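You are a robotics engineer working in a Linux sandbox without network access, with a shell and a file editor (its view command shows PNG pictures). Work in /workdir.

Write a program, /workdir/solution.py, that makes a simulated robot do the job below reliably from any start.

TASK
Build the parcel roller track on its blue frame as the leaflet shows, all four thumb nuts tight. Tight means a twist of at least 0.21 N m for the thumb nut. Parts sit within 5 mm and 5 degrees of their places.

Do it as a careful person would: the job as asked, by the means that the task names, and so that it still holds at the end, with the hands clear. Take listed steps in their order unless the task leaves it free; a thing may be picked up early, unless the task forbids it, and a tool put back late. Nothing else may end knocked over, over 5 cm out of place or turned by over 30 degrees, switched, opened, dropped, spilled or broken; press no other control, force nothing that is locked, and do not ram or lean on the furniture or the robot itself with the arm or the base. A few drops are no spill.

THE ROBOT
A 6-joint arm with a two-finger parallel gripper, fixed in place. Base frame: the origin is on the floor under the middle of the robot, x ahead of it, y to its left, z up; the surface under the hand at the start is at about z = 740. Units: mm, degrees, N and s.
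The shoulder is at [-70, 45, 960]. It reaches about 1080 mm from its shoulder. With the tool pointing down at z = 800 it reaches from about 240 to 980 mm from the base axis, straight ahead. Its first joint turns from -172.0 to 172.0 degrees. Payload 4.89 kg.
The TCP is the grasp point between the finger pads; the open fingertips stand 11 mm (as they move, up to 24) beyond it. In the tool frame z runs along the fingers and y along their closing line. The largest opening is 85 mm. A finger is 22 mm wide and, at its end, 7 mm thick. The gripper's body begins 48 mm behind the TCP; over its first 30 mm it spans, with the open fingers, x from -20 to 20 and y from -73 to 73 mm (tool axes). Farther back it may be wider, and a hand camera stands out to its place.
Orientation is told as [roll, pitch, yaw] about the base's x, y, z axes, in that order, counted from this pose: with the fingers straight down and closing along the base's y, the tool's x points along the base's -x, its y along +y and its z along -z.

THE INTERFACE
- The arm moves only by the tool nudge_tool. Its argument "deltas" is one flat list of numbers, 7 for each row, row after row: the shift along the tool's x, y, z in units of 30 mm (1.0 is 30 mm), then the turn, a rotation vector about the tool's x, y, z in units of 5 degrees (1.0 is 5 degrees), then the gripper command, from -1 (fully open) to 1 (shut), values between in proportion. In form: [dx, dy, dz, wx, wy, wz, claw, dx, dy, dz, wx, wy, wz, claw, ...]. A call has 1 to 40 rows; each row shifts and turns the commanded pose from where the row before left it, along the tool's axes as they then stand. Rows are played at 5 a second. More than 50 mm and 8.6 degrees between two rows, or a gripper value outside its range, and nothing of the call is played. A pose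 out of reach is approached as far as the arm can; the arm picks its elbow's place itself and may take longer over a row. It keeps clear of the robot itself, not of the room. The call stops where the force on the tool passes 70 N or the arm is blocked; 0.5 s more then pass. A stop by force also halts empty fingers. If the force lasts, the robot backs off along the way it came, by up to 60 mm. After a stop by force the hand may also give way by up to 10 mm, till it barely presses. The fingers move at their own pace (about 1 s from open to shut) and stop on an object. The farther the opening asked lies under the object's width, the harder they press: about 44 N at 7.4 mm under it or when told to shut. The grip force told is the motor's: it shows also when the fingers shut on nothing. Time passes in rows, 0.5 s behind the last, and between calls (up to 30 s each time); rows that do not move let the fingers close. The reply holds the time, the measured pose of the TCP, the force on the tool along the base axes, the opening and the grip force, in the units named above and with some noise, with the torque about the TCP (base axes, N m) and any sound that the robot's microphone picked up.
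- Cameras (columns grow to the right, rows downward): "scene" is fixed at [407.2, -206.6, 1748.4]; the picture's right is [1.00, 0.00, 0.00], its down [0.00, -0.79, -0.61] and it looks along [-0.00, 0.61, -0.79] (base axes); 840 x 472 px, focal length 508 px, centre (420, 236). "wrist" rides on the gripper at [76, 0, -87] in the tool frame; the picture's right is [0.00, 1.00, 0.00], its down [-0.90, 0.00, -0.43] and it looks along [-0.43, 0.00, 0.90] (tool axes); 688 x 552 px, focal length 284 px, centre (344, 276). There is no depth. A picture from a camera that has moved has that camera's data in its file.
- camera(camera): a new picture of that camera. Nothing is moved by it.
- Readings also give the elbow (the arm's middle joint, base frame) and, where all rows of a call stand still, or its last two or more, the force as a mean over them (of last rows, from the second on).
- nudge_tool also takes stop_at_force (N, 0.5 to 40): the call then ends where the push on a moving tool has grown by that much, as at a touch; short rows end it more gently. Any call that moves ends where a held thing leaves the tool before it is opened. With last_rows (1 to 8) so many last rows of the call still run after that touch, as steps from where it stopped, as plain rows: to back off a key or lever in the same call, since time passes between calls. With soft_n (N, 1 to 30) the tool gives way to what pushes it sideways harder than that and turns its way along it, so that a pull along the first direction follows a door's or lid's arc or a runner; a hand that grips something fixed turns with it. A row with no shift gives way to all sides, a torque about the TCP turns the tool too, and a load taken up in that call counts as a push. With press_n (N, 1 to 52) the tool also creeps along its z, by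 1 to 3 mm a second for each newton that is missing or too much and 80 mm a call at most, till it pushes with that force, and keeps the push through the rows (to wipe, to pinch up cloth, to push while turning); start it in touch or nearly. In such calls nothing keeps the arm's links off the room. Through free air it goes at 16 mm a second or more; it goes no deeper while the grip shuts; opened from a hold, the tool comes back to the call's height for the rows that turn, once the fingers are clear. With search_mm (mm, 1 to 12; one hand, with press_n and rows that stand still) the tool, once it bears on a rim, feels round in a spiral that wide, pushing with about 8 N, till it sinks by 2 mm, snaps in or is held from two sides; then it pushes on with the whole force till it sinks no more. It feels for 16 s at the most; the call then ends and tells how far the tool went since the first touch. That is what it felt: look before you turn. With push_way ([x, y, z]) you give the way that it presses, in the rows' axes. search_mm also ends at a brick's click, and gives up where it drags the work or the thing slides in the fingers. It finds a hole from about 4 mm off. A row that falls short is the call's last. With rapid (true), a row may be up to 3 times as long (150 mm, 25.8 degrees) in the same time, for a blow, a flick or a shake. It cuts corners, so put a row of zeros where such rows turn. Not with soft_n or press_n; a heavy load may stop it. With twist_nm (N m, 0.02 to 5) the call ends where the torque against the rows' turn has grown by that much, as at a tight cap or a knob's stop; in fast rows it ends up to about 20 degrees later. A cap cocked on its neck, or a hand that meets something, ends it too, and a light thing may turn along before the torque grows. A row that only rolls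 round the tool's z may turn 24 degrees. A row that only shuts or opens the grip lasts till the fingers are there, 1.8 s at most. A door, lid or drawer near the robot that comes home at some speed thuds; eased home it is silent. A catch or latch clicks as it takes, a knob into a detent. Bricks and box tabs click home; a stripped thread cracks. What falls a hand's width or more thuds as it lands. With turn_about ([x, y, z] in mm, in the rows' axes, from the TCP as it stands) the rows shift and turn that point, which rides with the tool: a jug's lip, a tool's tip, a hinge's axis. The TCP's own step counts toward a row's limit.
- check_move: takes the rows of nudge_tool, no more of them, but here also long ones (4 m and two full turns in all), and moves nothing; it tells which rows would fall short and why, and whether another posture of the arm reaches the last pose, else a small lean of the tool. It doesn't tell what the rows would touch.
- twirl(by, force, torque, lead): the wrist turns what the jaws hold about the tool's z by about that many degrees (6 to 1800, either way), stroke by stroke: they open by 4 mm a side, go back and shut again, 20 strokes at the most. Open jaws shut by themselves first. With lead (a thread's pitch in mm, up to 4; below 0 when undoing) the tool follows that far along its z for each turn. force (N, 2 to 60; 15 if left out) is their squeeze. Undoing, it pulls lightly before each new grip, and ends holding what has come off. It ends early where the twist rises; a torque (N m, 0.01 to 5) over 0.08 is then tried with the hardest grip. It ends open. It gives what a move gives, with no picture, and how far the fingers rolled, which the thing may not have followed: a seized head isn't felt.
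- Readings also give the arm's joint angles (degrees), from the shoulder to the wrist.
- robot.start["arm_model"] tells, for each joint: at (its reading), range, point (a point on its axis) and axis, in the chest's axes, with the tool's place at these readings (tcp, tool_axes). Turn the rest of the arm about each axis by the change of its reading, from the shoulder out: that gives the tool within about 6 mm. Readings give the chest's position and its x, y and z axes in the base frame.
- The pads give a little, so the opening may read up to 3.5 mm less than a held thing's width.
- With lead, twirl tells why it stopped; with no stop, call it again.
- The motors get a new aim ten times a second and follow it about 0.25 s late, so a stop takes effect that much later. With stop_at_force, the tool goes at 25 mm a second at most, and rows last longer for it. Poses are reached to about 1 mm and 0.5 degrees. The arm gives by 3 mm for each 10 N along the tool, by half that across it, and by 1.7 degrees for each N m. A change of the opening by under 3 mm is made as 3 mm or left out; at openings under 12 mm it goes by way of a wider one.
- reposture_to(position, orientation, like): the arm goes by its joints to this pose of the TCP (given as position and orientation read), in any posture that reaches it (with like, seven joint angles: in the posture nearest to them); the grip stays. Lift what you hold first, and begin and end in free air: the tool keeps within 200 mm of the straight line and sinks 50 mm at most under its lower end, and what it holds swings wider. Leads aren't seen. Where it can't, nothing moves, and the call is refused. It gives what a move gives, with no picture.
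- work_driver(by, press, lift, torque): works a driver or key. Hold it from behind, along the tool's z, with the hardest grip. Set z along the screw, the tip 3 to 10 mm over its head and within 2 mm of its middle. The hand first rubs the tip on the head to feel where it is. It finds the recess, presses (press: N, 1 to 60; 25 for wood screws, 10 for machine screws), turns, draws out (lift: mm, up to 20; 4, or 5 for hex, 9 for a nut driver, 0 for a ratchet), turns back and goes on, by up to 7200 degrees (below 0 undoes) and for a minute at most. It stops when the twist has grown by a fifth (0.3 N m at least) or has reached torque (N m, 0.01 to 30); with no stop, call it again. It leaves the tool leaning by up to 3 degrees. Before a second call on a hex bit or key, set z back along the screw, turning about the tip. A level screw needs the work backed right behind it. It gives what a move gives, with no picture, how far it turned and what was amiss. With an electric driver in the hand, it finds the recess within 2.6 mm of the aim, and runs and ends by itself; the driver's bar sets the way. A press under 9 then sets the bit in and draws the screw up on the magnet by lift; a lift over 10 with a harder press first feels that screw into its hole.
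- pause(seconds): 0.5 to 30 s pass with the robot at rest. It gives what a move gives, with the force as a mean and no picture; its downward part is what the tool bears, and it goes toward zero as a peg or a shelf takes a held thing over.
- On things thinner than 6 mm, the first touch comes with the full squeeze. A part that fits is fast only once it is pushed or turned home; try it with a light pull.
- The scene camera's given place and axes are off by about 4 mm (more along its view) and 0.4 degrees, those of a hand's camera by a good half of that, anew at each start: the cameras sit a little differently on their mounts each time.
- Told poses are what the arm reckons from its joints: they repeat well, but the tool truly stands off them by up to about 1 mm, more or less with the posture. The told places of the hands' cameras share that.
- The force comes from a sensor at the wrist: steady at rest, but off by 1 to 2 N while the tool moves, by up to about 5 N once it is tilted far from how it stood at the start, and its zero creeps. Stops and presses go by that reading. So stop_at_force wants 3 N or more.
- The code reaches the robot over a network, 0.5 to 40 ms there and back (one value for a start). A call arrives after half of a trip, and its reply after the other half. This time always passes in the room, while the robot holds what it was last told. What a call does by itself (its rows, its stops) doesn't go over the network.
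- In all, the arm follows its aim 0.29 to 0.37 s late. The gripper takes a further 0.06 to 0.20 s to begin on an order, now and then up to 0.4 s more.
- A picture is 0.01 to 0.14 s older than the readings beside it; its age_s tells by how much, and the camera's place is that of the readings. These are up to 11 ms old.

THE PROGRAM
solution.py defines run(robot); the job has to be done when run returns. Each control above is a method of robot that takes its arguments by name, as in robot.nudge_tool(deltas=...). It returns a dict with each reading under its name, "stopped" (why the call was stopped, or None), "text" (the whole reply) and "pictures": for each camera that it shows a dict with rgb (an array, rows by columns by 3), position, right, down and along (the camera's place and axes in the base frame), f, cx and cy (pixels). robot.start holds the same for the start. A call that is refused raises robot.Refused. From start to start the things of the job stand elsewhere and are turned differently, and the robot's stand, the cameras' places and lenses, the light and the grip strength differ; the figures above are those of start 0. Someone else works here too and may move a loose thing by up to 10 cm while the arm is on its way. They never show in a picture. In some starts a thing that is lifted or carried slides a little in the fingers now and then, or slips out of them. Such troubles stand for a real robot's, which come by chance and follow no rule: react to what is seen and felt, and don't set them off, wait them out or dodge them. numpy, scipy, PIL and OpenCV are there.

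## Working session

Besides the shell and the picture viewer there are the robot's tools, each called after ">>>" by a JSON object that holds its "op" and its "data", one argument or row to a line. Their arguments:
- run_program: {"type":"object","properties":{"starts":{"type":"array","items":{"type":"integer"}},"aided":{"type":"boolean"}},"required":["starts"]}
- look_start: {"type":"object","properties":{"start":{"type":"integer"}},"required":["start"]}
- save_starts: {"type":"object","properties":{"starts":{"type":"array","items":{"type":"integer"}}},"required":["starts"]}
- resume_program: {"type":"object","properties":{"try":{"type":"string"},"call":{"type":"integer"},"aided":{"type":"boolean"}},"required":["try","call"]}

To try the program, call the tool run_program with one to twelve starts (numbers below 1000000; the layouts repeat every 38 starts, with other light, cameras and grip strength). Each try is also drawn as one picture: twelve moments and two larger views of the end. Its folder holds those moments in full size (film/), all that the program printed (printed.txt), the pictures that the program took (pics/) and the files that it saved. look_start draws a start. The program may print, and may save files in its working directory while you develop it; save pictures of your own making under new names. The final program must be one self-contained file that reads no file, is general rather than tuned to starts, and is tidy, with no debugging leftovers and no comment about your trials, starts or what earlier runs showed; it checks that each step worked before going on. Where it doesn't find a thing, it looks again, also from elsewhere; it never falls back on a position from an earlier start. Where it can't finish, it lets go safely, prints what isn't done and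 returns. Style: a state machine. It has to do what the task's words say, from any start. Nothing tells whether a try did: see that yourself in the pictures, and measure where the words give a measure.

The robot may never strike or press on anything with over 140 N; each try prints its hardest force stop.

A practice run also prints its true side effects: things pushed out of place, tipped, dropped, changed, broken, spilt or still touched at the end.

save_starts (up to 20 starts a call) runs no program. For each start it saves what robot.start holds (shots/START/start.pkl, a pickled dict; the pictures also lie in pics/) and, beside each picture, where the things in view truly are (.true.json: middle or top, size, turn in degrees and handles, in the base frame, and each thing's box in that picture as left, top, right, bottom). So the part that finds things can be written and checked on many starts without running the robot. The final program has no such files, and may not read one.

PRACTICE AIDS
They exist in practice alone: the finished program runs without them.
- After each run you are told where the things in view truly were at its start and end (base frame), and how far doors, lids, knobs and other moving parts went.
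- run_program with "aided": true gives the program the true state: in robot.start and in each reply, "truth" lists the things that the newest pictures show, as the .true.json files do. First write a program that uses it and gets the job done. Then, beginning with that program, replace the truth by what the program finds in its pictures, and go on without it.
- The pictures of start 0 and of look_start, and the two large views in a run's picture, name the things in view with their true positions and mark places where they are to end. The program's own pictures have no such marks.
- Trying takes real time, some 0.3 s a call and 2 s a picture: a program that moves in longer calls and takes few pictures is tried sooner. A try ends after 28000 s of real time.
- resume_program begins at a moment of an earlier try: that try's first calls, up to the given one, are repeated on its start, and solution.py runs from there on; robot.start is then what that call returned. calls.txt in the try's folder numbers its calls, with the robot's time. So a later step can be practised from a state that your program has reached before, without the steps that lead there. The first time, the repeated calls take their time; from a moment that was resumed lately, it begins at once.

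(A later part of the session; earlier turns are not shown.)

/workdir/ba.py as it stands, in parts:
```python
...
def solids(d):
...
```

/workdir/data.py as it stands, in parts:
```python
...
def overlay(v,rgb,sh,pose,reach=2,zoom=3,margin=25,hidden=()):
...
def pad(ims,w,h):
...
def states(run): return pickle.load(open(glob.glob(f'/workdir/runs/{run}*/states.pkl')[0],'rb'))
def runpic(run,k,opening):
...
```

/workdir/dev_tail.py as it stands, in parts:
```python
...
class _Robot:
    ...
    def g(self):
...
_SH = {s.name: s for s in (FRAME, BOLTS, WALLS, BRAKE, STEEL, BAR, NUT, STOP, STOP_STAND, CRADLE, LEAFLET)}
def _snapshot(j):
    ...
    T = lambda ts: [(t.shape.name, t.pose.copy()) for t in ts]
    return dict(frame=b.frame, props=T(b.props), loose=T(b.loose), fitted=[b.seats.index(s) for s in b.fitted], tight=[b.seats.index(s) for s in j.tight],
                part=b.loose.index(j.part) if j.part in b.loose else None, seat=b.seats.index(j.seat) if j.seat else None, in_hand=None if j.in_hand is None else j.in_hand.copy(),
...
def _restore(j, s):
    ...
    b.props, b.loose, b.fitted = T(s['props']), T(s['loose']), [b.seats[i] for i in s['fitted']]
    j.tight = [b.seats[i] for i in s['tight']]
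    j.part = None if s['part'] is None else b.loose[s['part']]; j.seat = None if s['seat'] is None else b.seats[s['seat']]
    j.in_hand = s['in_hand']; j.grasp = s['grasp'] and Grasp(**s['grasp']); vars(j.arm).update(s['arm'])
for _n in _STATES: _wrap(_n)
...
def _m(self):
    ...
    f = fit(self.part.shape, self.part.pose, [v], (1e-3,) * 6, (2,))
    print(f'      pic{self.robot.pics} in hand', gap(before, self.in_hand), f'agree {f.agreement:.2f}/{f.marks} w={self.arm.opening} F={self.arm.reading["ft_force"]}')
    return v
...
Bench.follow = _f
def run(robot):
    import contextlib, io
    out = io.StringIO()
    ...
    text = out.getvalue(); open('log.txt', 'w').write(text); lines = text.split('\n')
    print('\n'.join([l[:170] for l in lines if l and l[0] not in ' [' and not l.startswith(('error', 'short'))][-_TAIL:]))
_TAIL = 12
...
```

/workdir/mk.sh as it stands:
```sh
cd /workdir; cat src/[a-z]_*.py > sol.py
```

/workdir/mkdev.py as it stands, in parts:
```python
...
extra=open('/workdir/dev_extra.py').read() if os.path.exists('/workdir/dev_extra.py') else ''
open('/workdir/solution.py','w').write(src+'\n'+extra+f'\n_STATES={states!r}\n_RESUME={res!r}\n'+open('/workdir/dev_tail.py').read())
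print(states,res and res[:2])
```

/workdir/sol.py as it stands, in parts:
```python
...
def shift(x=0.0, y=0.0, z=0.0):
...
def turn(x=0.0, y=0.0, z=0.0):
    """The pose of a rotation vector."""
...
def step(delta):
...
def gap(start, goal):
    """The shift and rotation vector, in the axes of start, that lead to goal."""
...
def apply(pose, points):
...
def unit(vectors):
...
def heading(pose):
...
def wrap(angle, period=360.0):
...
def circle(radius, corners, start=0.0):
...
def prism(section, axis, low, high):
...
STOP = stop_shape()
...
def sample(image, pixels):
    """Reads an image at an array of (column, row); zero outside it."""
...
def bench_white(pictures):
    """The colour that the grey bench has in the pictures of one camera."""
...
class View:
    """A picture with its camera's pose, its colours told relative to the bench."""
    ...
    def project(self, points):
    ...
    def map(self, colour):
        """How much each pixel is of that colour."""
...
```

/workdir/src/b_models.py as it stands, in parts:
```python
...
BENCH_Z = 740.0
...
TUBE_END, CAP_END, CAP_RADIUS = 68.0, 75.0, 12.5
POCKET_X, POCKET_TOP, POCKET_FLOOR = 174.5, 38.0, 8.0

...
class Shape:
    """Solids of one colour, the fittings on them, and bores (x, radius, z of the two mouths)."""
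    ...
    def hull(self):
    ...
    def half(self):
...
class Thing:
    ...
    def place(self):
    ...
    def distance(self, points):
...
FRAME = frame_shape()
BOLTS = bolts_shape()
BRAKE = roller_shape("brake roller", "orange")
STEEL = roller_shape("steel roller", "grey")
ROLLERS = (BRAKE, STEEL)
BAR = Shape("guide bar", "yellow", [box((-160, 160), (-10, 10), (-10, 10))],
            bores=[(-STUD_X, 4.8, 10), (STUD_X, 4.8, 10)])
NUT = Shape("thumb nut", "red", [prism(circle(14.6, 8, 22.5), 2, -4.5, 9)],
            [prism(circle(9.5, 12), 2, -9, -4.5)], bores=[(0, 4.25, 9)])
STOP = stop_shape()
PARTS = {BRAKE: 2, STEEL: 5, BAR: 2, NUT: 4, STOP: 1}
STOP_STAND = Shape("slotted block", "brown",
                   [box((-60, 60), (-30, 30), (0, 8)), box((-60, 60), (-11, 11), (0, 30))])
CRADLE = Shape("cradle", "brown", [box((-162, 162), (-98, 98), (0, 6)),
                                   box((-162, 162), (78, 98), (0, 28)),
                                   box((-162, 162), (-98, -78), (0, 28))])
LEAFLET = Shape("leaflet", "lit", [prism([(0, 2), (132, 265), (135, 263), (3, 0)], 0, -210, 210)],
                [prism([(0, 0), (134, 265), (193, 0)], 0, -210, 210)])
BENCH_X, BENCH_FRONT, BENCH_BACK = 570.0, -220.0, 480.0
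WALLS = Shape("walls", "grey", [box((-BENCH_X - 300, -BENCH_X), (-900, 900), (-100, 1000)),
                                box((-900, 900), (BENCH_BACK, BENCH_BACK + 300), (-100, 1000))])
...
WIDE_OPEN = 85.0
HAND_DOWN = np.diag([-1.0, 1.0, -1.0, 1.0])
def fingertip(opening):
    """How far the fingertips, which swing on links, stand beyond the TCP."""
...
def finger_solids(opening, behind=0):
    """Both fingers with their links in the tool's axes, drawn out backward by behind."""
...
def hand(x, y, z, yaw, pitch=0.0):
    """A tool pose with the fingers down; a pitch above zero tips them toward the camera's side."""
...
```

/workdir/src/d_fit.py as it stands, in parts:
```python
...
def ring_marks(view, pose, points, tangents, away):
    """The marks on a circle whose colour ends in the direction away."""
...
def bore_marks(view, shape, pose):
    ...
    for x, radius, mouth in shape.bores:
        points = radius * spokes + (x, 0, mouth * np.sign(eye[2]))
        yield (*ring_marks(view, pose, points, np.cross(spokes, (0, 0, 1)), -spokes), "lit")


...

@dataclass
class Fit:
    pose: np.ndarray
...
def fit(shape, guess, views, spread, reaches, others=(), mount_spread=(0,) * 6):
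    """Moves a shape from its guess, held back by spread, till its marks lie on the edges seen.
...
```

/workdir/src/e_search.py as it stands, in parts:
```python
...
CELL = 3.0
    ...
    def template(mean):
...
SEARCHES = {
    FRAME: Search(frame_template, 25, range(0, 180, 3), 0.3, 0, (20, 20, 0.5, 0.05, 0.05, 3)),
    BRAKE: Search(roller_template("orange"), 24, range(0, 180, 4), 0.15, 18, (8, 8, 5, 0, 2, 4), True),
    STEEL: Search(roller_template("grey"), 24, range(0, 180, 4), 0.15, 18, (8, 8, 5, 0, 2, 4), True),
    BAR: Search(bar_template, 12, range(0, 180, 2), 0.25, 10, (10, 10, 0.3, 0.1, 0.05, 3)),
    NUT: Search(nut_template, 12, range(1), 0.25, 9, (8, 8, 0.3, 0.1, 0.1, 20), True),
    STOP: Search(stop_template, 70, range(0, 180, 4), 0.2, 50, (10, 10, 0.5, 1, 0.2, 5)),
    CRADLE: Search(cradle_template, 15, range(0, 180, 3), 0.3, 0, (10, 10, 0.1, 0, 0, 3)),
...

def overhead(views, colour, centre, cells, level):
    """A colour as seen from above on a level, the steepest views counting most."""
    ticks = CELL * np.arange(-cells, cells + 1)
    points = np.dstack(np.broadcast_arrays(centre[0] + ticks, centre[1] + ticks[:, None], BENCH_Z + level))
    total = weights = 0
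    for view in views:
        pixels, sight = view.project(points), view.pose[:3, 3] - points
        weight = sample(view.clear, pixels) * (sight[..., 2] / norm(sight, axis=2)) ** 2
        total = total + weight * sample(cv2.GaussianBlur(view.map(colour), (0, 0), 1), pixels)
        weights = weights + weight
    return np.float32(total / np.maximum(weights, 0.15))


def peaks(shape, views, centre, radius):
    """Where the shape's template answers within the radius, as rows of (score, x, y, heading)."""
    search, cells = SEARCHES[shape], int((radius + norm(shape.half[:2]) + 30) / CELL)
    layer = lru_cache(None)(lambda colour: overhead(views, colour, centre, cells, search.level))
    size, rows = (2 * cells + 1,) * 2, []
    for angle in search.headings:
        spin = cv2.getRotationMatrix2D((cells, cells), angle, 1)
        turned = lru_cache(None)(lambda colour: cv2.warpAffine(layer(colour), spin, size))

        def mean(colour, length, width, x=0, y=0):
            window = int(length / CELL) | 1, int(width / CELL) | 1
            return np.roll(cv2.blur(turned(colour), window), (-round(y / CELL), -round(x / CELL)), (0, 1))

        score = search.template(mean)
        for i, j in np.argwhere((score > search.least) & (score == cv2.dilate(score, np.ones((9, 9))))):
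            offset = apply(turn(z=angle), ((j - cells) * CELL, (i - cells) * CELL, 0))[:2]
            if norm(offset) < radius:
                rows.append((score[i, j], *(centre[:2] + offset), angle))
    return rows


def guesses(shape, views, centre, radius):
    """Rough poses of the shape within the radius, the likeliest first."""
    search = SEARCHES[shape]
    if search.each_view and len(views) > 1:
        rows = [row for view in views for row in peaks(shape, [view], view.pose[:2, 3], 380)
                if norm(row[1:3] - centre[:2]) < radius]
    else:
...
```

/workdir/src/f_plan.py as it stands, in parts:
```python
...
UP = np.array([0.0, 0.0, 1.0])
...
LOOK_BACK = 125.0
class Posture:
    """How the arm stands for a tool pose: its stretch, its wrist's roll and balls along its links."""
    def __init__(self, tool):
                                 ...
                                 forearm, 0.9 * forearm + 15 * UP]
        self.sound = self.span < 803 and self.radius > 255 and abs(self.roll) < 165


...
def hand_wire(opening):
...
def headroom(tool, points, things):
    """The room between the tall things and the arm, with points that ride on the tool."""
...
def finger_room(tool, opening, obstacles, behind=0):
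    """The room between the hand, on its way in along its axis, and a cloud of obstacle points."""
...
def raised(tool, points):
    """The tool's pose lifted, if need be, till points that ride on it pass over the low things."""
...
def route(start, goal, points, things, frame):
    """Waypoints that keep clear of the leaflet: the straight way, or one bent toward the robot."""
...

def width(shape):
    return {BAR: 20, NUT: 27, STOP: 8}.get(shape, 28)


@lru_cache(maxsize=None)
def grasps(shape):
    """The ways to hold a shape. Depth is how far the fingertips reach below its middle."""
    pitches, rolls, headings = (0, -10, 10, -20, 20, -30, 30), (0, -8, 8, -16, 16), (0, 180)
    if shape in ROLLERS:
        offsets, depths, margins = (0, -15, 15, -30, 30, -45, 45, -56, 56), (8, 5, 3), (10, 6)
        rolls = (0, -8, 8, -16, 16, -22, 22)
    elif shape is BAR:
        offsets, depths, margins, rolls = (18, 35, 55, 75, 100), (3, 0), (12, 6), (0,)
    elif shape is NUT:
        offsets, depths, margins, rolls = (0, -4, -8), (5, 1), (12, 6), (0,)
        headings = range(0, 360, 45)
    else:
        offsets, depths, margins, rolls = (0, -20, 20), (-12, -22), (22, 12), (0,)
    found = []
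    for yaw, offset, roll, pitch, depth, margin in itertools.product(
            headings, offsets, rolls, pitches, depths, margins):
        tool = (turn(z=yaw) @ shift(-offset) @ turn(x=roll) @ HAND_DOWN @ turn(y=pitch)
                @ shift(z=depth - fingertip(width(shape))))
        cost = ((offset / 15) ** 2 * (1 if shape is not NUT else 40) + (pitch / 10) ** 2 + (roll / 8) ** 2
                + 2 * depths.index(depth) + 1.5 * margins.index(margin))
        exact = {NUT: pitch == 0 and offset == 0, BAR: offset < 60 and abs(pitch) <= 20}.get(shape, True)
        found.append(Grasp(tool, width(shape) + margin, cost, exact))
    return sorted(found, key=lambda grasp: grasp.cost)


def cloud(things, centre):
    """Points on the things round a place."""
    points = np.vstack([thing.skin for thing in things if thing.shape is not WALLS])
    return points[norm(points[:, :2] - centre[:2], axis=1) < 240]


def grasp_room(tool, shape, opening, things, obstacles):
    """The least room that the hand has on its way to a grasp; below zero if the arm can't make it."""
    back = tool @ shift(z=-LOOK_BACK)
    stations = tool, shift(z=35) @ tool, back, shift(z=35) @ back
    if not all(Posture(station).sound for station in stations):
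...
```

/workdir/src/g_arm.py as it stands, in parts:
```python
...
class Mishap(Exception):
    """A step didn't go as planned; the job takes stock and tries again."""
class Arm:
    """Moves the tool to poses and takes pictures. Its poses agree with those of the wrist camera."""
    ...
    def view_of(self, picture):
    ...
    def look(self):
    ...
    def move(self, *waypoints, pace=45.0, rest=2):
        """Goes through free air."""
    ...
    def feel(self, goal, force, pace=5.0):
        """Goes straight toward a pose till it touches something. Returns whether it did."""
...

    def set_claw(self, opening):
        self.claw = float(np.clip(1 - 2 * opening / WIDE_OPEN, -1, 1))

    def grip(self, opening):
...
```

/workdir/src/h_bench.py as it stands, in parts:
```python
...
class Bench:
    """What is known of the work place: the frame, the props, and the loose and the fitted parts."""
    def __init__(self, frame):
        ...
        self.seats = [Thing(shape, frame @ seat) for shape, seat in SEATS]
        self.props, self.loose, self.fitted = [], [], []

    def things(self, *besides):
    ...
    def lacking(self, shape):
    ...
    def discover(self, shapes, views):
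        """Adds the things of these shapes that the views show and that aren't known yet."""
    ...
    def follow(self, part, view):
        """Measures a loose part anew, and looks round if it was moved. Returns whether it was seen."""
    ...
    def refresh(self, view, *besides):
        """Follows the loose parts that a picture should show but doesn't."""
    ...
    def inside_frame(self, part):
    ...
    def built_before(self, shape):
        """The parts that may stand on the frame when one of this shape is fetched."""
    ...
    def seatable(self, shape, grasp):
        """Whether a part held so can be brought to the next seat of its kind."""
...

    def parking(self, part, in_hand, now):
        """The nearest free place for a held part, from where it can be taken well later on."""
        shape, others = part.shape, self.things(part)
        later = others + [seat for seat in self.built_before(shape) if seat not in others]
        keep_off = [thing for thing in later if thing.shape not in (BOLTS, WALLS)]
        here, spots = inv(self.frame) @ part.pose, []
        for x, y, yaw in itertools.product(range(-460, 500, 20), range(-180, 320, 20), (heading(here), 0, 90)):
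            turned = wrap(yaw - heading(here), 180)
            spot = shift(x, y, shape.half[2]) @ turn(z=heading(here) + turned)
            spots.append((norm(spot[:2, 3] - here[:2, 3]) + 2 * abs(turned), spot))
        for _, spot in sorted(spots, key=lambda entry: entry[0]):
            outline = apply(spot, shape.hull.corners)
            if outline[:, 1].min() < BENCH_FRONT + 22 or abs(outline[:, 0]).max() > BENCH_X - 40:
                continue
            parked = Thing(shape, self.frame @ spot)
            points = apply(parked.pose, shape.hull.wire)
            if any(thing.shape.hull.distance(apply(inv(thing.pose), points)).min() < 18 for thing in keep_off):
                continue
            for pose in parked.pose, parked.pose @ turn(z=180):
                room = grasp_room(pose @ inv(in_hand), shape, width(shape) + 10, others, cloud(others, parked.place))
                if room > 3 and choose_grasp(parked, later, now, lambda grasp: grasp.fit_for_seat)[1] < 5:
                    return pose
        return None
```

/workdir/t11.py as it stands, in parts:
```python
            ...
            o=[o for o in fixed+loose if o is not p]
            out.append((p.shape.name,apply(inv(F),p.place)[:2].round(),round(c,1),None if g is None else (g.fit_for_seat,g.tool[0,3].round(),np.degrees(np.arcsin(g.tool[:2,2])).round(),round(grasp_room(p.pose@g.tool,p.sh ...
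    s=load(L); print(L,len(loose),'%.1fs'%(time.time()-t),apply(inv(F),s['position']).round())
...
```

```bash
cd /workdir; sh mk.sh; cat > t21.py <<'E'
from data import *
from sol import *
S=states('015_start8'); g=lambda N:[s for n,name,s in S if n==N][-1]
ims=[]
s=g(235); P=s['loose'][s['part']][1]
print(P[:3,3],heading(P))
for k,o in (4,85),(5,30):
    v,rgb=runpic('015_start8',k,o); ims.append(overlay(v,rgb,STOP,P,zoom=3,margin=35))
for k,ih in (6,g(239)['in_hand']),(6,g(242)['in_hand']),(8,g(242)['in_hand']):
    v,rgb=runpic('015_start8',k,8); ims.append(overlay(v,rgb,STOP,v.tool@ih,zoom=3,margin=45))
sheet('s.png',pad(ims,360,1000),5)
E
python3 t21.py
```

```text
[ 167.81095242 -726.09922235  787.79117409] 162.76446520536902
```

View /workdir/v/s.png

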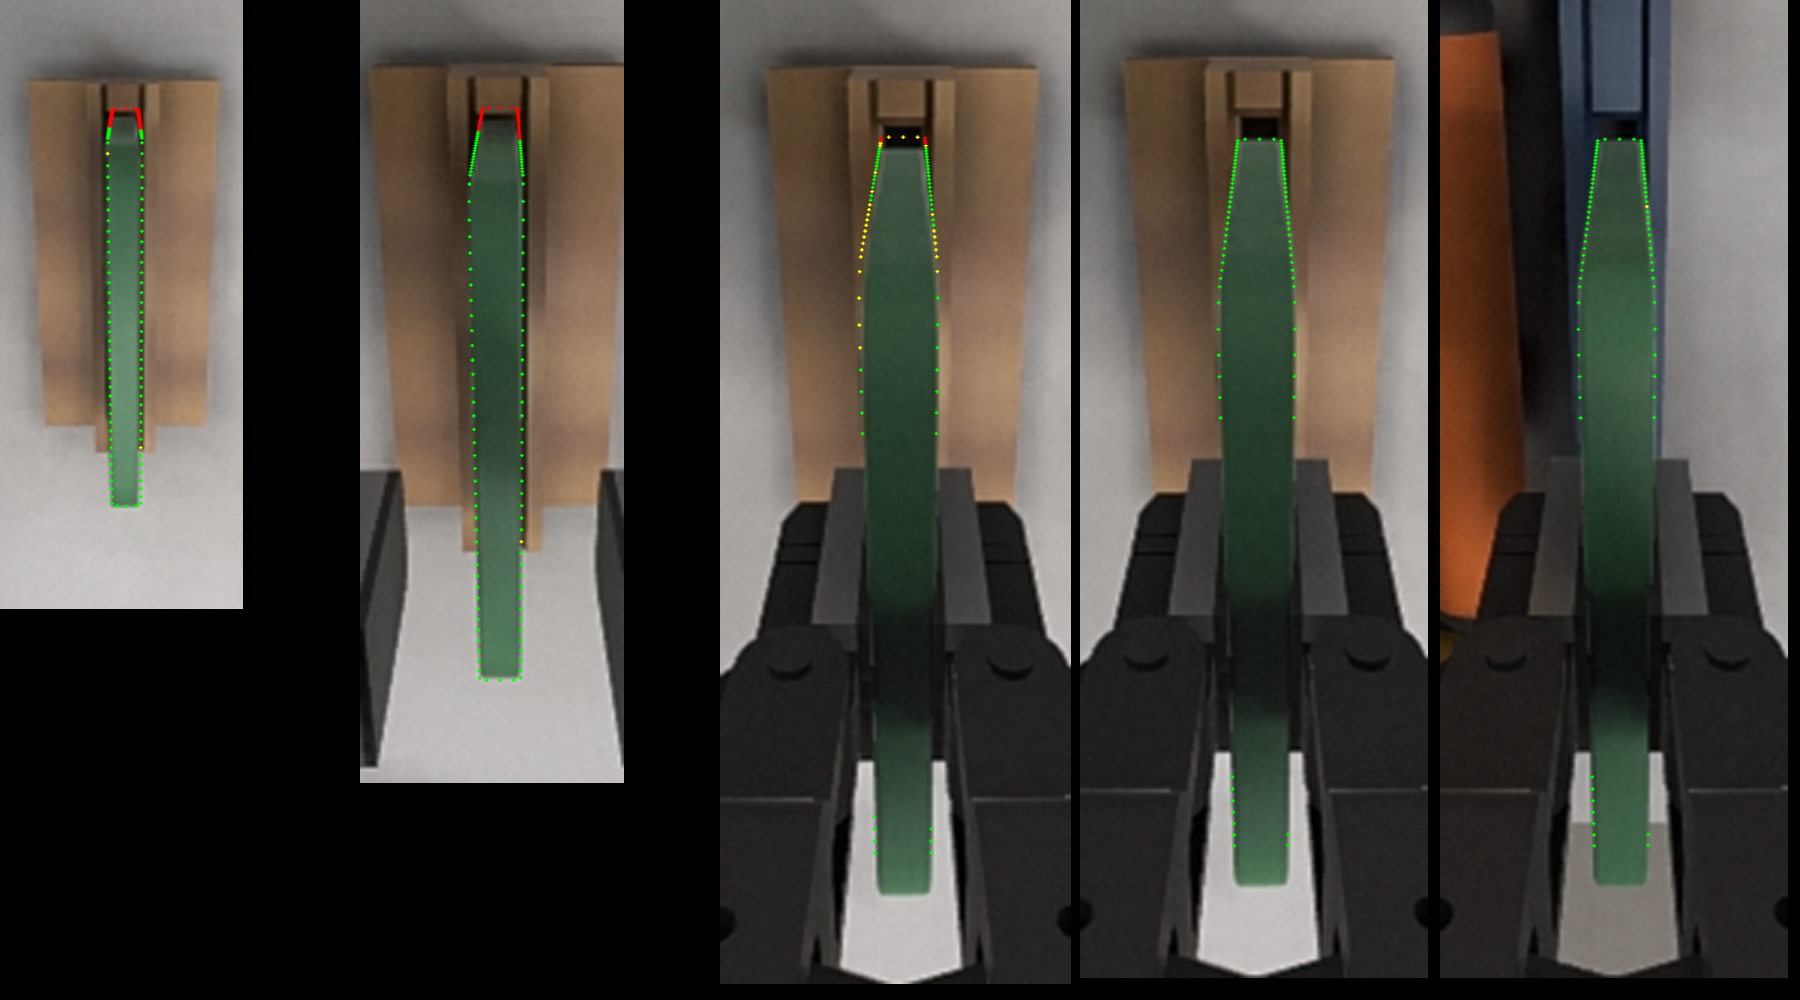

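```bash
cd /workdir; grep -h -o "joints allow.*" runs/0*/printed.txt runs/0*/log.txt 2>/dev/null | head -3; grep -h "in hand" runs/01[0-3]*/log.txt | python3 -c "
import sys,re,numpy as np
for l in sys.stdin:
    v=np.array(re.search(r'\[(.*?)\]',l).group(1).split(),float)
    if abs(v[:3]).max()>0.7 or abs(v[3:]).max()>0.7: print(l[:150].rstrip())
"; grep -h "^short" runs/01[0-3]*/log.txt | awk '{printf "%.1f ",$2}'; cat t6.py
```

```text
joints allow a turn about the tool's z of: [170.0, -170.0]
joints allow a turn about the tool's z of: [170.0, -170.0]
joints allow a turn about the tool's z of: [170.0, -170.0]
      pic58 in hand [-0.14  0.09  1.45 -0.    4.8  -0.05] agree 1.00/117 w=20.1 F=[0.0, -0.2, -2.1]
      pic66 in hand [-4.57 -0.02 -5.33  0.    3.    0.  ] agree 0.90/41 w=26.7 F=[-0.4, -0.1, -1.2]
      pic67 in hand [ 0.36 -0.02  0.58  0.01  1.07  0.  ] agree 0.80/41 w=26.7 F=[-0.8, -0.3, -0.7]
-0.4 -0.4 0.8 0.1 1.5 0.2 0.9 -0.2 32.7 32.6 32.8 -0.0 2.0 -0.1 0.4 -0.1 0.2 0.7 19.6 0.2 -0.4 10.2 from data import *
from sol import *
import time,sys
np.set_printoptions(suppress=True,precision=2,linewidth=200)
def truths(S):
    T={}
    for s in S:
        for t in s['truth']:
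            sh,p=tpose(t)
            if sh and not any(o is sh and norm(q[:3,3]-p[:3,3])<8 for o,q in T.values()): T[len(T)]=(sh,p)
    return list(T.values())
if __name__=='__main__':
  for sh in [eval(a) for a in sys.argv[1:]]:
    print(sh.name)
    for r in runs():
        S,V,F=views(r); T=[p for o,p in truths(S) if o is sh]
        t=time.time(); G=guesses(sh,V,apply(F,(0,70,0)),680); t=time.time()-t
        out=[]
        for sc,p in G[:len(T)+3]:
            d=min((gap(q,p) for q in T),key=lambda d:norm(d[:2]))
            out.append('%.2f'%sc+('(%.0f,%.0f,%.0f)'%(d[0],d[1],wrap(d[5],180) if sh is not NUT else 0) if norm(d[:2])<30 else 'X'))
        print(' ',r[-2:],len(T),len(G),'%.1fs'%t,*out)
```

```bash
cd /workdir; python3 - <<'E'
def sub(p,*pairs):
    s=open(p).read()
    for a,b in pairs:
        assert s.count(a)==1,(p,a,s.count(a))
        s=s.replace(a,b)
    open(p,'w').write(s)
sub('src/b_models.py',
 ("174.5, 38.0, 8.0","174.5, 38.0, 12.0\nSTAND_FLOOR = 8.0"),
 ('''NUT = Shape("thumb nut", "red", [prism(circle(14.6, 8, 22.5), 2, -4.5, 9)],
            [prism(circle(9.5, 12), 2, -9, -4.5)], bores=[(0, 4.25, 9)])''',
  '''NUT = Shape("thumb nut", "red", [prism(circle(14.6, 8, 22.5), 2, -4.5, 9), prism(circle(9.5, 16), 2, -9, -4)],
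            bores=[(0, 4.25, 9)])'''))
sub('src/d_fit.py',
 ('''        points = radius * spokes + (x, 0, mouth * np.sign(eye[2]))
        yield (*ring_marks(view, pose, points, np.cross(spokes, (0, 0, 1)), -spokes), "lit")
''','''        middle = np.array([x, 0, mouth * np.sign(eye[2])])
        if unit(eye - middle)[2] * np.sign(eye[2]) > 0.3:
            points = middle + radius * spokes
            yield (*ring_marks(view, pose, points, np.cross(spokes, (0, 0, 1)), -spokes), "lit")
'''))
s=open('src/e_search.py').read()
head=s[:s.index('def overhead(')]
head=head.replace('range(0, 180, 4), 0.2, 50, (10, 10, 0.5, 1, 0.2, 5)','range(0, 180, 4), 0.2, 50.5, (10, 10, 0.1, 1, 0.1, 5)')
tail='''def overhead(views, colour, centre, cells, level):
    """A colour as seen from above on a level, the steepest views counting most."""
    ticks = CELL * np.arange(-cells, cells + 1)
    points = np.dstack(np.broadcast_arrays(centre[0] + ticks, centre[1] + ticks[:, None], BENCH_Z + level))
    total = weights = 0
    for view in views:
        pixels, sight = view.project(points), view.pose[:3, 3] - points
        weight = sample(view.clear, pixels) * (sight[..., 2] / norm(sight, axis=2)) ** 2
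        total = total + weight * sample(cv2.GaussianBlur(view.map(colour), (0, 0), 1), pixels)
        weights = weights + weight
    return np.float32(total / np.maximum(weights, 0.15))


def peaks(shape, views, centre, radius, lift):
    """Where the shape's template answers within the radius, as rows of (score, x, y, lift, heading)."""
    search, cells = SEARCHES[shape], int((radius + norm(shape.half[:2]) + 30) / CELL)
    layer = lru_cache(None)(lambda colour: overhead(views, colour, centre, cells, search.level + lift))
    size, rows = (2 * cells + 1,) * 2, []
    for angle in search.headings:
        spin = cv2.getRotationMatrix2D((cells, cells), angle, 1)
        turned = lru_cache(None)(lambda colour: cv2.warpAffine(layer(colour), spin, size))

        def mean(colour, length, width, x=0, y=0):
            window = int(length / CELL) | 1, int(width / CELL) | 1
            return np.roll(cv2.blur(turned(colour), window), (-round(y / CELL), -round(x / CELL)), (0, 1))

        score = search.template(mean)
        for i, j in np.argwhere((score > search.least) & (score == cv2.dilate(score, np.ones((9, 9))))):
            offset = apply(turn(z=angle), ((j - cells) * CELL, (i - cells) * CELL, 0))[:2]
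            if norm(offset) < radius:
                rows.append((score[i, j], *(centre[:2] + offset), lift, angle))
    return rows


def guesses(shape, views, centre, radius, lifts=(0,)):
    """Rough poses of the shape within the radius, with their scores, the likeliest first."""
    search, rows = SEARCHES[shape], []
    for lift in lifts:
        if search.each_view and len(views) > 1:
            rows += [row for view in views for row in peaks(shape, [view], view.pose[:2, 3], 380, lift)
                     if norm(row[1:3] - centre[:2]) < radius]
        else:
            rows += peaks(shape, views, centre, radius, lift)
    kept = []
    for score, x, y, lift, angle in sorted(rows, reverse=True):
        pose = shift(x, y, BENCH_Z + search.height + lift) @ turn(z=angle)
        if not any(overlap(shape, pose, other) for _, other in kept):
            kept.append((score, pose))
    return kept


def overlap(shape, pose, other):
    """Whether two poses of a shape are too alike to be two things."""
    offset = apply(inv(other), pose[:3, 3])
    return (abs(offset[:2]) < np.maximum(shape.half[:2] * (0.3, 1), 14)).all()


def settle(shape, guess, views, others, spread=None):
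    """Fits a shape to the views that show it best, trying again beside a middling fit."""
    def worth(view):
        shown = sample(view.clear, view.project(apply(guess, shape.solids[0].wire))).mean()
        return shown / norm(view.pose[:3, 3] - guess[:3, 3]) ** 2

    def attempt(start):
        rough = fit(shape, start, views, spread, (10, 6, 4), others)
        return fit(shape, rough.pose, views, spread, (3, 2), others)

    views, spread = sorted(views, key=worth)[-4:], SEARCHES[shape].spread if spread is None else spread
    others = [thing for thing in others if norm(thing.place - guess[:3, 3]) < 450]
    best = attempt(guess)
    for axis, sign in itertools.product((1, 5, 0), (1, -1)):
        if 0.3 < best.agreement < 0.75:
            again = attempt(best.pose @ step(sign * spread[axis] * np.eye(6)[axis]))
            best = max(best, again, key=lambda result: result.agreement)
    return best


def convincing(shape, result):
    return result.agreement > (0.65 if shape is BAR else 0.55) and result.marks > (30 if shape is NUT else 60)


def rested(shape, pose):
    """The exact pose in which a part rests on the bench, if it is near one; else None."""
    if shape is NUT and abs(pose[2, 2]) < 0.7:
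        pose = max((pose @ turn(z=yaw) for yaw in range(0, 360, 45)), key=lambda option: option[2, 0])
    up, axis = pose[2, :3], pose[2, :3].round()
    off = np.degrees(np.cross(axis, up))
    if shape not in PARTS or abs(axis).sum() != 1 or norm(off) > (12 if shape is NUT else 2 if off[0] < 1 else 5):
        return None
    pose = pose @ turn(*off)
    height = apply(pose, shape.hull.corners)[:, 2].min() - BENCH_Z - STAND_FLOOR * (shape is STOP)
    return shift(z=-height) @ pose if abs(height) < 3 else None


def find(shape, views, centre, radius, others, most):
    """The things of a shape that the views show within the radius, besides the others."""
    results = []
    for _, guess in guesses(shape, views, centre, radius)[:most + 3 + sum(t.shape is shape for t in others)]:
        if not any(thing.shape is shape and overlap(shape, guess, thing.pose) for thing in others):
            stand = [Thing(STOP_STAND, on_bench(guess))] if shape is STOP else []
            results.append(settle(shape, guess, views, others + stand))
    found = []
    for result in sorted(results, key=lambda result: -result.agreement):
        core = apply(result.pose, np.outer((-0.6, 0, 0.6), shape.half * (1, 0, 0)))
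        taken = any(thing.distance(core) < 0 for thing in found + others if thing.shape in PARTS)
        if convincing(shape, result) and not taken:
            level = shift(*result.pose[:3, 3]) @ turn(z=heading(result.pose))
            pose = level if norm(gap(level, result.pose)) < 1.8 else result.pose
            found.append(Thing(shape, pose if rested(shape, pose) is None else rested(shape, pose)))
    return found[:most]


def on_bench(pose):
    return shift(*pose[:2, 3], BENCH_Z) @ turn(z=heading(pose))
'''
open('src/e_search.py','w').write(head+tail)

s=open('src/f_plan.py').read()
s=s.replace('''        self.sound = self.span < 803 and self.radius > 255 and abs(self.roll) < 165
''','''        self.sound = (self.span < 803 and self.radius > 255 and abs(self.roll) < 165
                      and self.balls[1:, 2].min() > BENCH_Z + 140)
''')
head=s[:s.index('@dataclass\nclass Grasp')]
tail='''def width(shape):
    return {BAR: 20, NUT: 27, STOP: 8}.get(shape, 28)


def setting_down(shape, in_hand):
    """How a held part is let go so that it comes to rest upright, or a quarter turn nearer to that.

    Returns the tool's attitude, the part's attitude at rest, and the quarter turns still lacking.
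    """
    most_tilt, topples = (58, 34) if shape is BAR else (45, 25)
    angle = np.degrees(np.arccos(np.clip(-in_hand[2, 2], -1, 1)))
    axis = unit(np.cross(UP, in_hand[:3, 2]))
    quarters = max(0, int(np.ceil((angle - most_tilt - topples) / 90)))
    angle -= 90 * quarters
    rest = HAND_DOWN @ turn(*axis * angle) @ shift(*-in_hand[:3, 3]) @ in_hand
    return HAND_DOWN @ turn(*axis * np.clip(angle, -most_tilt, most_tilt)), rest, quarters


@dataclass
class Grasp:
    """A way to hold a part: spin turns the part onto itself, and tool is the tool's pose on it then."""
    spin: np.ndarray
    tool: np.ndarray
    opening: int
    cost: float
    fit_for_seat: bool

    def on(self, part):
        return part.pose @ self.spin @ self.tool


def holds(shape):
    """Rows of (offset from the middle, roll, pitch, how far the fingertips reach past the middle)."""
    pitches = 0, -10, 10, -20, 20, -30, 30
    if shape in ROLLERS:
        return [*itertools.product((0, -15, 15, -30, 30, -45, 45, -56, 56), (0,), pitches, (8, 5, 3))]
    if shape is BAR:
        return [*itertools.product((18, 35, 55, 75, 100), (0,), pitches, (3, 0)),
                *itertools.product((0, 25, 50, 75, 100), (-90, 90), (0,), (-4,))]
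    if shape is NUT:
        return [*itertools.product((0, -4, -8), (0,), pitches, (5, 1)),
                *itertools.product((0,), (0,), [sign * a for a in range(45, 181, 15) for sign in (1, -1)], (5, 1))]
    return [*itertools.product((0, -20, 20), (0,), pitches, (-12, -22))]


@lru_cache(maxsize=None)
def grasps(shape):
    """The ways to hold a shape, each with a cost for how awkward it is."""
    spins = [turn(z=yaw) for yaw in range(0, 360, 45 if shape is NUT else 180)]
    if shape in ROLLERS or shape is BAR:
        rolls = (0, 180) if shape is BAR else (0, -8, 8, -16, 16, -22, 22)
        spins = [spin @ turn(x=roll) for spin in spins for roll in rolls]
    margins = {BAR: (12, 6), NUT: (12, 6), STOP: (22, 12)}.get(shape, (10, 6))
    found, best_depth = [], holds(shape)[0][3]
    for offset, roll, pitch, depth in holds(shape):
        tool = (shift(-offset) @ turn(x=roll) @ HAND_DOWN @ turn(y=pitch)
                @ shift(z=depth - fingertip(width(shape))))
        cost = ((offset / (2.4 if shape is NUT else 15)) ** 2 + min(abs(pitch) / 20, 2) ** 2
                + 0.6 * (best_depth - depth) + 40 * setting_down(shape, inv(tool))[2])
        exact = {NUT: pitch == offset == 0, BAR: offset < 60 and abs(pitch + roll) <= 20}.get(shape, True)
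        found += [Grasp(spin, tool, width(shape) + margin, cost + 1.5 * margins.index(margin), exact)
                  for spin in spins for margin in margins]
    return found


def ranked_grasps(part):
    """The grasps that come from above, as (cost, grasp), the easiest first."""
    tips = lru_cache(None)(lambda opening: np.vstack([solid.corners for size in (opening, width(part.shape))
                                                      for solid in finger_solids(size)[:2]]))
    ranked = []
    for grasp in grasps(part.shape):
        tool = grasp.on(part)
        tilt = np.degrees(np.arccos(np.clip(-tool[2, 2], -1, 1)))
        if tilt < 50 and apply(tool, tips(grasp.opening))[:, 2].min() > BENCH_Z + 2:
            ranked.append((grasp.cost + (tilt / 11) ** 2, grasp))
    return sorted(ranked, key=lambda entry: entry[0])


def cloud(things, centre):
    """Points on the things round a place."""
    points = np.vstack([thing.skin for thing in things if thing.shape is not WALLS])
    return points[norm(points[:, :2] - centre[:2], axis=1) < 240]


def grasp_room(tool, opening, things, obstacles):
    """The least room that the hand has on its way to a grasp; below zero if the arm can't make it."""
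    back = tool @ shift(z=-LOOK_BACK)
    stations = tool, shift(z=35) @ tool, back, shift(z=35) @ back
    if not all(Posture(station).sound for station in stations):
        return -np.inf
    room = finger_room(tool, opening, obstacles, 60)
    if room > 0:
        room = min(room, *(headroom(station, hand_wire(opening), things) / 3 for station in stations))
    return room


def seatings(shape, in_hand, seat):
    """The tool poses that bring a held part to its seat."""
    poses = [seat @ turn(z=yaw) @ inv(in_hand) for yaw in range(0, 360, 45 if shape is NUT else 180)]
    return [pose for pose in poses if Posture(pose).sound and Posture(shift(z=110) @ pose).sound]


def choose_grasp(part, things, now, accept=lambda grasp: True):
    """The easiest grasp that has room and is accepted, with its cost; None if there is none."""
    obstacles, roll = cloud(things, part.place), Posture(now).roll
    best, least = None, np.inf
    for cost, grasp in ranked_grasps(part):
        if cost > least:
            break
        room = grasp_room(grasp.on(part), grasp.opening, things, obstacles)
        if room > 0.3:
            posture = Posture(grasp.on(part))
            cost += (1.5 * max(0, 4 - room) ** 2 + abs(posture.roll - roll) / 200
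                     + max(0, posture.span - 780) / 12)
            if cost < least and accept(grasp):
                best, least = grasp, cost
    return best, least
'''
open('src/f_plan.py','w').write(head+tail)

s=open('src/g_arm.py').read()
s=s.replace('''    def set_claw(self''','''    def twirl(self, **options):
        """Turns what lies between the fingers. Returns why the robot stopped, or None."""
        self.reading = self.robot.twirl(**options)
        self.aim = self.pose
        self.set_claw(self.opening)
        return self.reading["stopped"]

    def set_claw(self''')
open('src/g_arm.py','w').write(s)

s=open('src/h_bench.py').read()
head=s[:s.index('    def parking(')]
head=head.replace("self.props, self.loose, self.fitted = [], [], []","self.props, self.loose, self.fitted = [], [], []\n        self.fallen = set()")
tail='''    def parking(self, part, in_hand, now):
        """The nearest free place for a held part, from where it can be taken well later on.

        Returns the tool's pose for letting go and the part's pose at rest.
        """
        shape, others = part.shape, self.things(part)
        later = others + [seat for seat in self.built_before(shape) if seat not in others]
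        keep_off = [thing for thing in later if thing.shape not in (BOLTS, WALLS)]
        tool, rest, _ = setting_down(shape, in_hand)
        lowest = apply(tool, np.vstack([apply(in_hand, shape.hull.corners), hand_wire(width(shape))]))[:, 2].min()
        tool = shift(*-(tool @ in_hand)[:2, 3], -lowest) @ tool
        rest = shift(z=-apply(rest, shape.hull.corners)[:, 2].min()) @ rest
        easy = ranked_grasps(Thing(shape, shift(z=BENCH_Z) @ rest))[0][0] + 4.5
        here = apply(inv(self.frame), part.place)[:2]
        bearing = heading(inv(self.frame) @ now @ turn(z=90))
        spots = itertools.product(range(-460, 500, 20), range(-180, 320, 20), (bearing, 0, 90, 180, 270))
        for x, y, yaw in sorted(spots, key=lambda spot: norm(spot[:2] - here) + abs(wrap(spot[2] - bearing))):
            spot = shift(x, y) @ turn(z=yaw - heading(tool @ turn(z=90)))
            outline = apply(spot @ rest, shape.hull.corners)
            if outline[:, 1].min() < BENCH_FRONT + 30 or abs(outline[:, 0]).max() > BENCH_X - 40:
                continue
            spot = on_bench(self.frame) @ spot
            parked = Thing(shape, spot @ rest)
            points = apply(parked.pose, shape.hull.wire)
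            if (all(thing.shape.hull.distance(apply(inv(thing.pose), points)).min() > 18 for thing in keep_off)
                    and grasp_room(spot @ tool, width(shape) + 10, others, cloud(others, parked.place)) > 3
                    and choose_grasp(parked, later, now)[1] < easy):
                return spot @ tool, parked.pose
        raise Mishap(f"there is no free place for the {shape.name}")
'''
open('src/h_bench.py','w').write(head+tail)
E
cat > src/i_job.py <<'E'


# ------------------------------------------------------------------------------------ the job
# Views are hand poses in the frame's axes: x, y, z, yaw, pitch.

FRAME_VIEWS = [(0, 30, 210, 90, 0), (130, 0, 170, 0, 0), (0, -60, 150, 90, -20), (-130, 0, 170, 180, 0),
               (0, -10, 190, 90, 20)]
BENCH_VIEWS = [(-350, -110, 230, 90, 8), (-350, 60, 230, 90, 0), (-300, 190, 200, 110, -20),
               (0, 120, 220, 90, -15), (370, 150, 230, 90, -5), (370, -80, 230, 90, 5)]
CLOSER_VIEWS = [(380, -40, 170, 150, 0), (330, 200, 180, 60, -15), (120, -110, 170, 30, 0),
                (-120, -110, 170, 150, 0), (-380, -60, 170, 30, 0), (-330, 150, 170, 60, -20),
                (0, 0, 170, 0, 0)]
HOVER = {BRAKE: 22, STEEL: 22, BAR: 41, NUT: 21, STOP: 34}
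RETRY_SHIFTS = [(0, 0, 0), (0, 0, 0), (0, 0.8, 0.2), (0, -0.8, -0.2), (1, 0, -0.3), (-1, 0, 0.3)]
NUT_TORQUE, NUT_PITCH = 0.3, 1.25
MOST_MISHAPS = 16


class Job:
    """Each state is a method that does one step, checks it and returns the next state."""

    def __init__(self, robot):
        self.robot, self.arm = robot, Arm(robot)
        self.bench = None
        self.views = []
        self.part = self.seat = self.grasp = self.in_hand = None
        self.mishaps = 0

    def run(self):
        state = self.find_frame
        while state:
            try:
                state = state()
            except (Mishap, self.robot.Refused) as mishap:
                print(f"{state.__name__}: {mishap}")
                self.mishaps += 1
                state = None if state == self.finish else self.recover if self.mishaps < MOST_MISHAPS else self.finish

    # ---- helpers

    def riders(self):
        """Points on the hand and on what it holds, in the tool's axes."""
        points = hand_wire(round(self.arm.opening))
        if self.in_hand is not None:
            points = np.vstack([points, apply(self.in_hand, self.part.shape.hull.wire)])
        return points

    def travel(self, goal):
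        waypoints = route(self.arm.aim, goal, self.riders(), self.bench.things(), self.bench.frame)
        if waypoints is None:
            raise Mishap("there is no free way past the leaflet")
        self.arm.move(*waypoints, pace=45 if self.in_hand is None else 30)

    def tour(self, stations):
        """Takes a picture at each station, or as near to it as the arm safely gets."""
        views = []
        self.arm.set_claw(WIDE_OPEN)
        for station in stations:
            tool = self.bench.frame @ hand(*station)
            for _ in range(30):
                posture = Posture(tool)
                if posture.sound and headroom(tool, hand_wire(85), self.bench.things()) > 15:
                    self.travel(tool)
                    views.append(self.arm.look())
                    break
                tool = shift(*tool[:2, 3] * (0.02 if posture.radius < 300 else -0.01)) @ tool
        return views

    def back_off(self, rest=0):
        """Draws the empty hand out along its fingers till it clears the low things."""
        aim = self.arm.aim
        rise = raised(aim, self.riders())[2, 3] - aim[2, 3]
        if rise > 1:
            self.arm.move(aim @ shift(z=max(rise / aim[2, 2], -LOOK_BACK)), rest=rest)

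    def holding(self):
        return self.in_hand is not None and abs(self.arm.opening - width(self.part.shape)) < 4

    def let_go(self, margin):
        self.arm.grip(width(self.part.shape) + margin)
        self.in_hand = None

    def measure_in_hand(self):
        """Looks how the part sits in the fingers. Returns the picture, or None if it doesn't tell."""
        view, shape = self.arm.look(), self.part.shape
        if not self.holding():
            raise Mishap(f"the {shape.name} is not in the fingers")
        spread = {NUT: (4, 0.5, 3, 0.1, 1, 0.1), BAR: (6, 0.5, 2, 0.1, 4, 0.5),
                  STOP: (5, 0.5, 5, 0.3, 4, 0.5)}.get(shape, (6, 0.5, 2, 0, 4, 0.5))
        result = fit(shape, view.tool @ self.in_hand, [view], np.minimum(spread, 0.3), (2, 2))
        slid = settle(shape, view.tool @ self.in_hand, [view], [], spread)
        if slid.agreement > result.agreement + 0.1:
            result = slid
        if result.agreement < 0.55:
            return None
        self.in_hand = inv(view.tool) @ result.pose
        self.part.pose = result.pose
        return view

    def seating(self):
        """The tool pose that seats the held part, from a new picture of it and of the frame."""
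        bench, shape, view = self.bench, self.part.shape, self.measure_in_hand()
        if view is None:
            raise Mishap(f"the {shape.name} isn't seen well in the fingers")
        if shape is NUT and (norm(self.in_hand[:2, 3]) > 1.8 or self.in_hand[2, 2] > -0.998):
            raise Mishap("the thumb nut sits askew in the fingers")
        others = [thing for thing in bench.things() if thing.shape not in (FRAME, WALLS)]
        frame = fit(FRAME, bench.frame, [view], (0.3, 0.3, 0.01, 0.01, 0.01, 0.05), (3, 2), others).pose
        options = seatings(shape, self.in_hand, frame @ inv(bench.frame) @ self.seat.pose)
        tool = min(options, key=lambda option: norm(gap(self.arm.pose, option)[3:]), default=None)
        if tool is None or norm(gap(self.arm.pose, tool)[3:]) > 30:
            raise Mishap(f"the arm can't seat the {shape.name} as it is held")
        return tool

    # ---- states

    def find_frame(self):
        scene = self.robot.start["pictures"]["scene"]
        views = [View(scene, bench_white([scene])), self.arm.view_of(self.robot.start["pictures"]["wrist"])]
        found = guesses(FRAME, views, self.arm.pose[:3, 3], 800)
        bearing = np.degrees(np.arctan2(*self.arm.pose[1::-1, 3]))
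        for swing in 0, 0, 30, -30, 60, -60:
            if found and not swing:
                bearing = np.degrees(np.arctan2(*found[0][1][1::-1, 3]))
            lookout = turn(z=bearing + swing) @ hand(560, 0, BENCH_Z + 320, 0)
            self.arm.move(shift(z=lookout[2, 3] - self.arm.aim[2, 3]) @ self.arm.aim, lookout)
            scene = self.robot.camera(camera="scene")["pictures"]["scene"]
            views = [View(scene, bench_white([scene])), self.arm.look()]
            found = guesses(FRAME, views, lookout[:3, 3], 800)
            if found and found[0][0] > 0.65:
                frame = found[0][1]
                self.bench = Bench(frame if frame[:2, 1] @ frame[:2, 3] > 0 else frame @ turn(z=180))
                return self.calibrate
        raise Mishap("the blue frame isn't in sight")

    def calibrate(self):
        """Fits the frame and the camera's seat on its mount to pictures from several sides."""
        self.arm.move(self.bench.frame @ hand(0, 0, 290, 90), rest=0)
        self.views = self.tour(FRAME_VIEWS)
        play = (3, 3, 3, 0.3, 0.3, 0.3)
        rough = fit(FRAME, self.bench.frame, self.views, SEARCHES[FRAME].spread, (20, 14, 9, 6), (), play)
        fine = fit(FRAME, on_bench(rough.pose), self.views, (20, 20, 1, 0.1, 0.1, 3), (4, 3, 2, 2),
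                   [Thing(BOLTS, rough.pose)], play)
        if fine.agreement < 0.5:
            self.bench = None
            raise Mishap("the frame doesn't match its model")
        self.arm.mount = self.arm.mount @ rough.mount @ fine.mount
        self.bench = Bench(fine.pose)
        self.bench.discover([LEAFLET], self.views)
        return self.survey

    def survey(self):
        """Maps the loose parts, from more sides if one is lacking."""
        bench, views = self.bench, self.views or self.tour(FRAME_VIEWS)
        bench.loose, self.views = [], []
        for stations in BENCH_VIEWS, CLOSER_VIEWS:
            views += self.tour(stations)
            bench.discover([LEAFLET, CRADLE, *reversed(PARTS)], views)
            if not any(bench.lacking(shape) for shape in PARTS):
                break
        return self.choose

    def choose(self):
        """Picks the next part: first those that are in the way, then by the leaflet."""
        bench, now = self.bench, self.arm.pose
        self.seat = next((seat for seat in bench.seats if seat not in bench.fitted), None)
        if self.seat is None:
            return self.finish
        shape = self.seat.shape

        def cost(part, seated):
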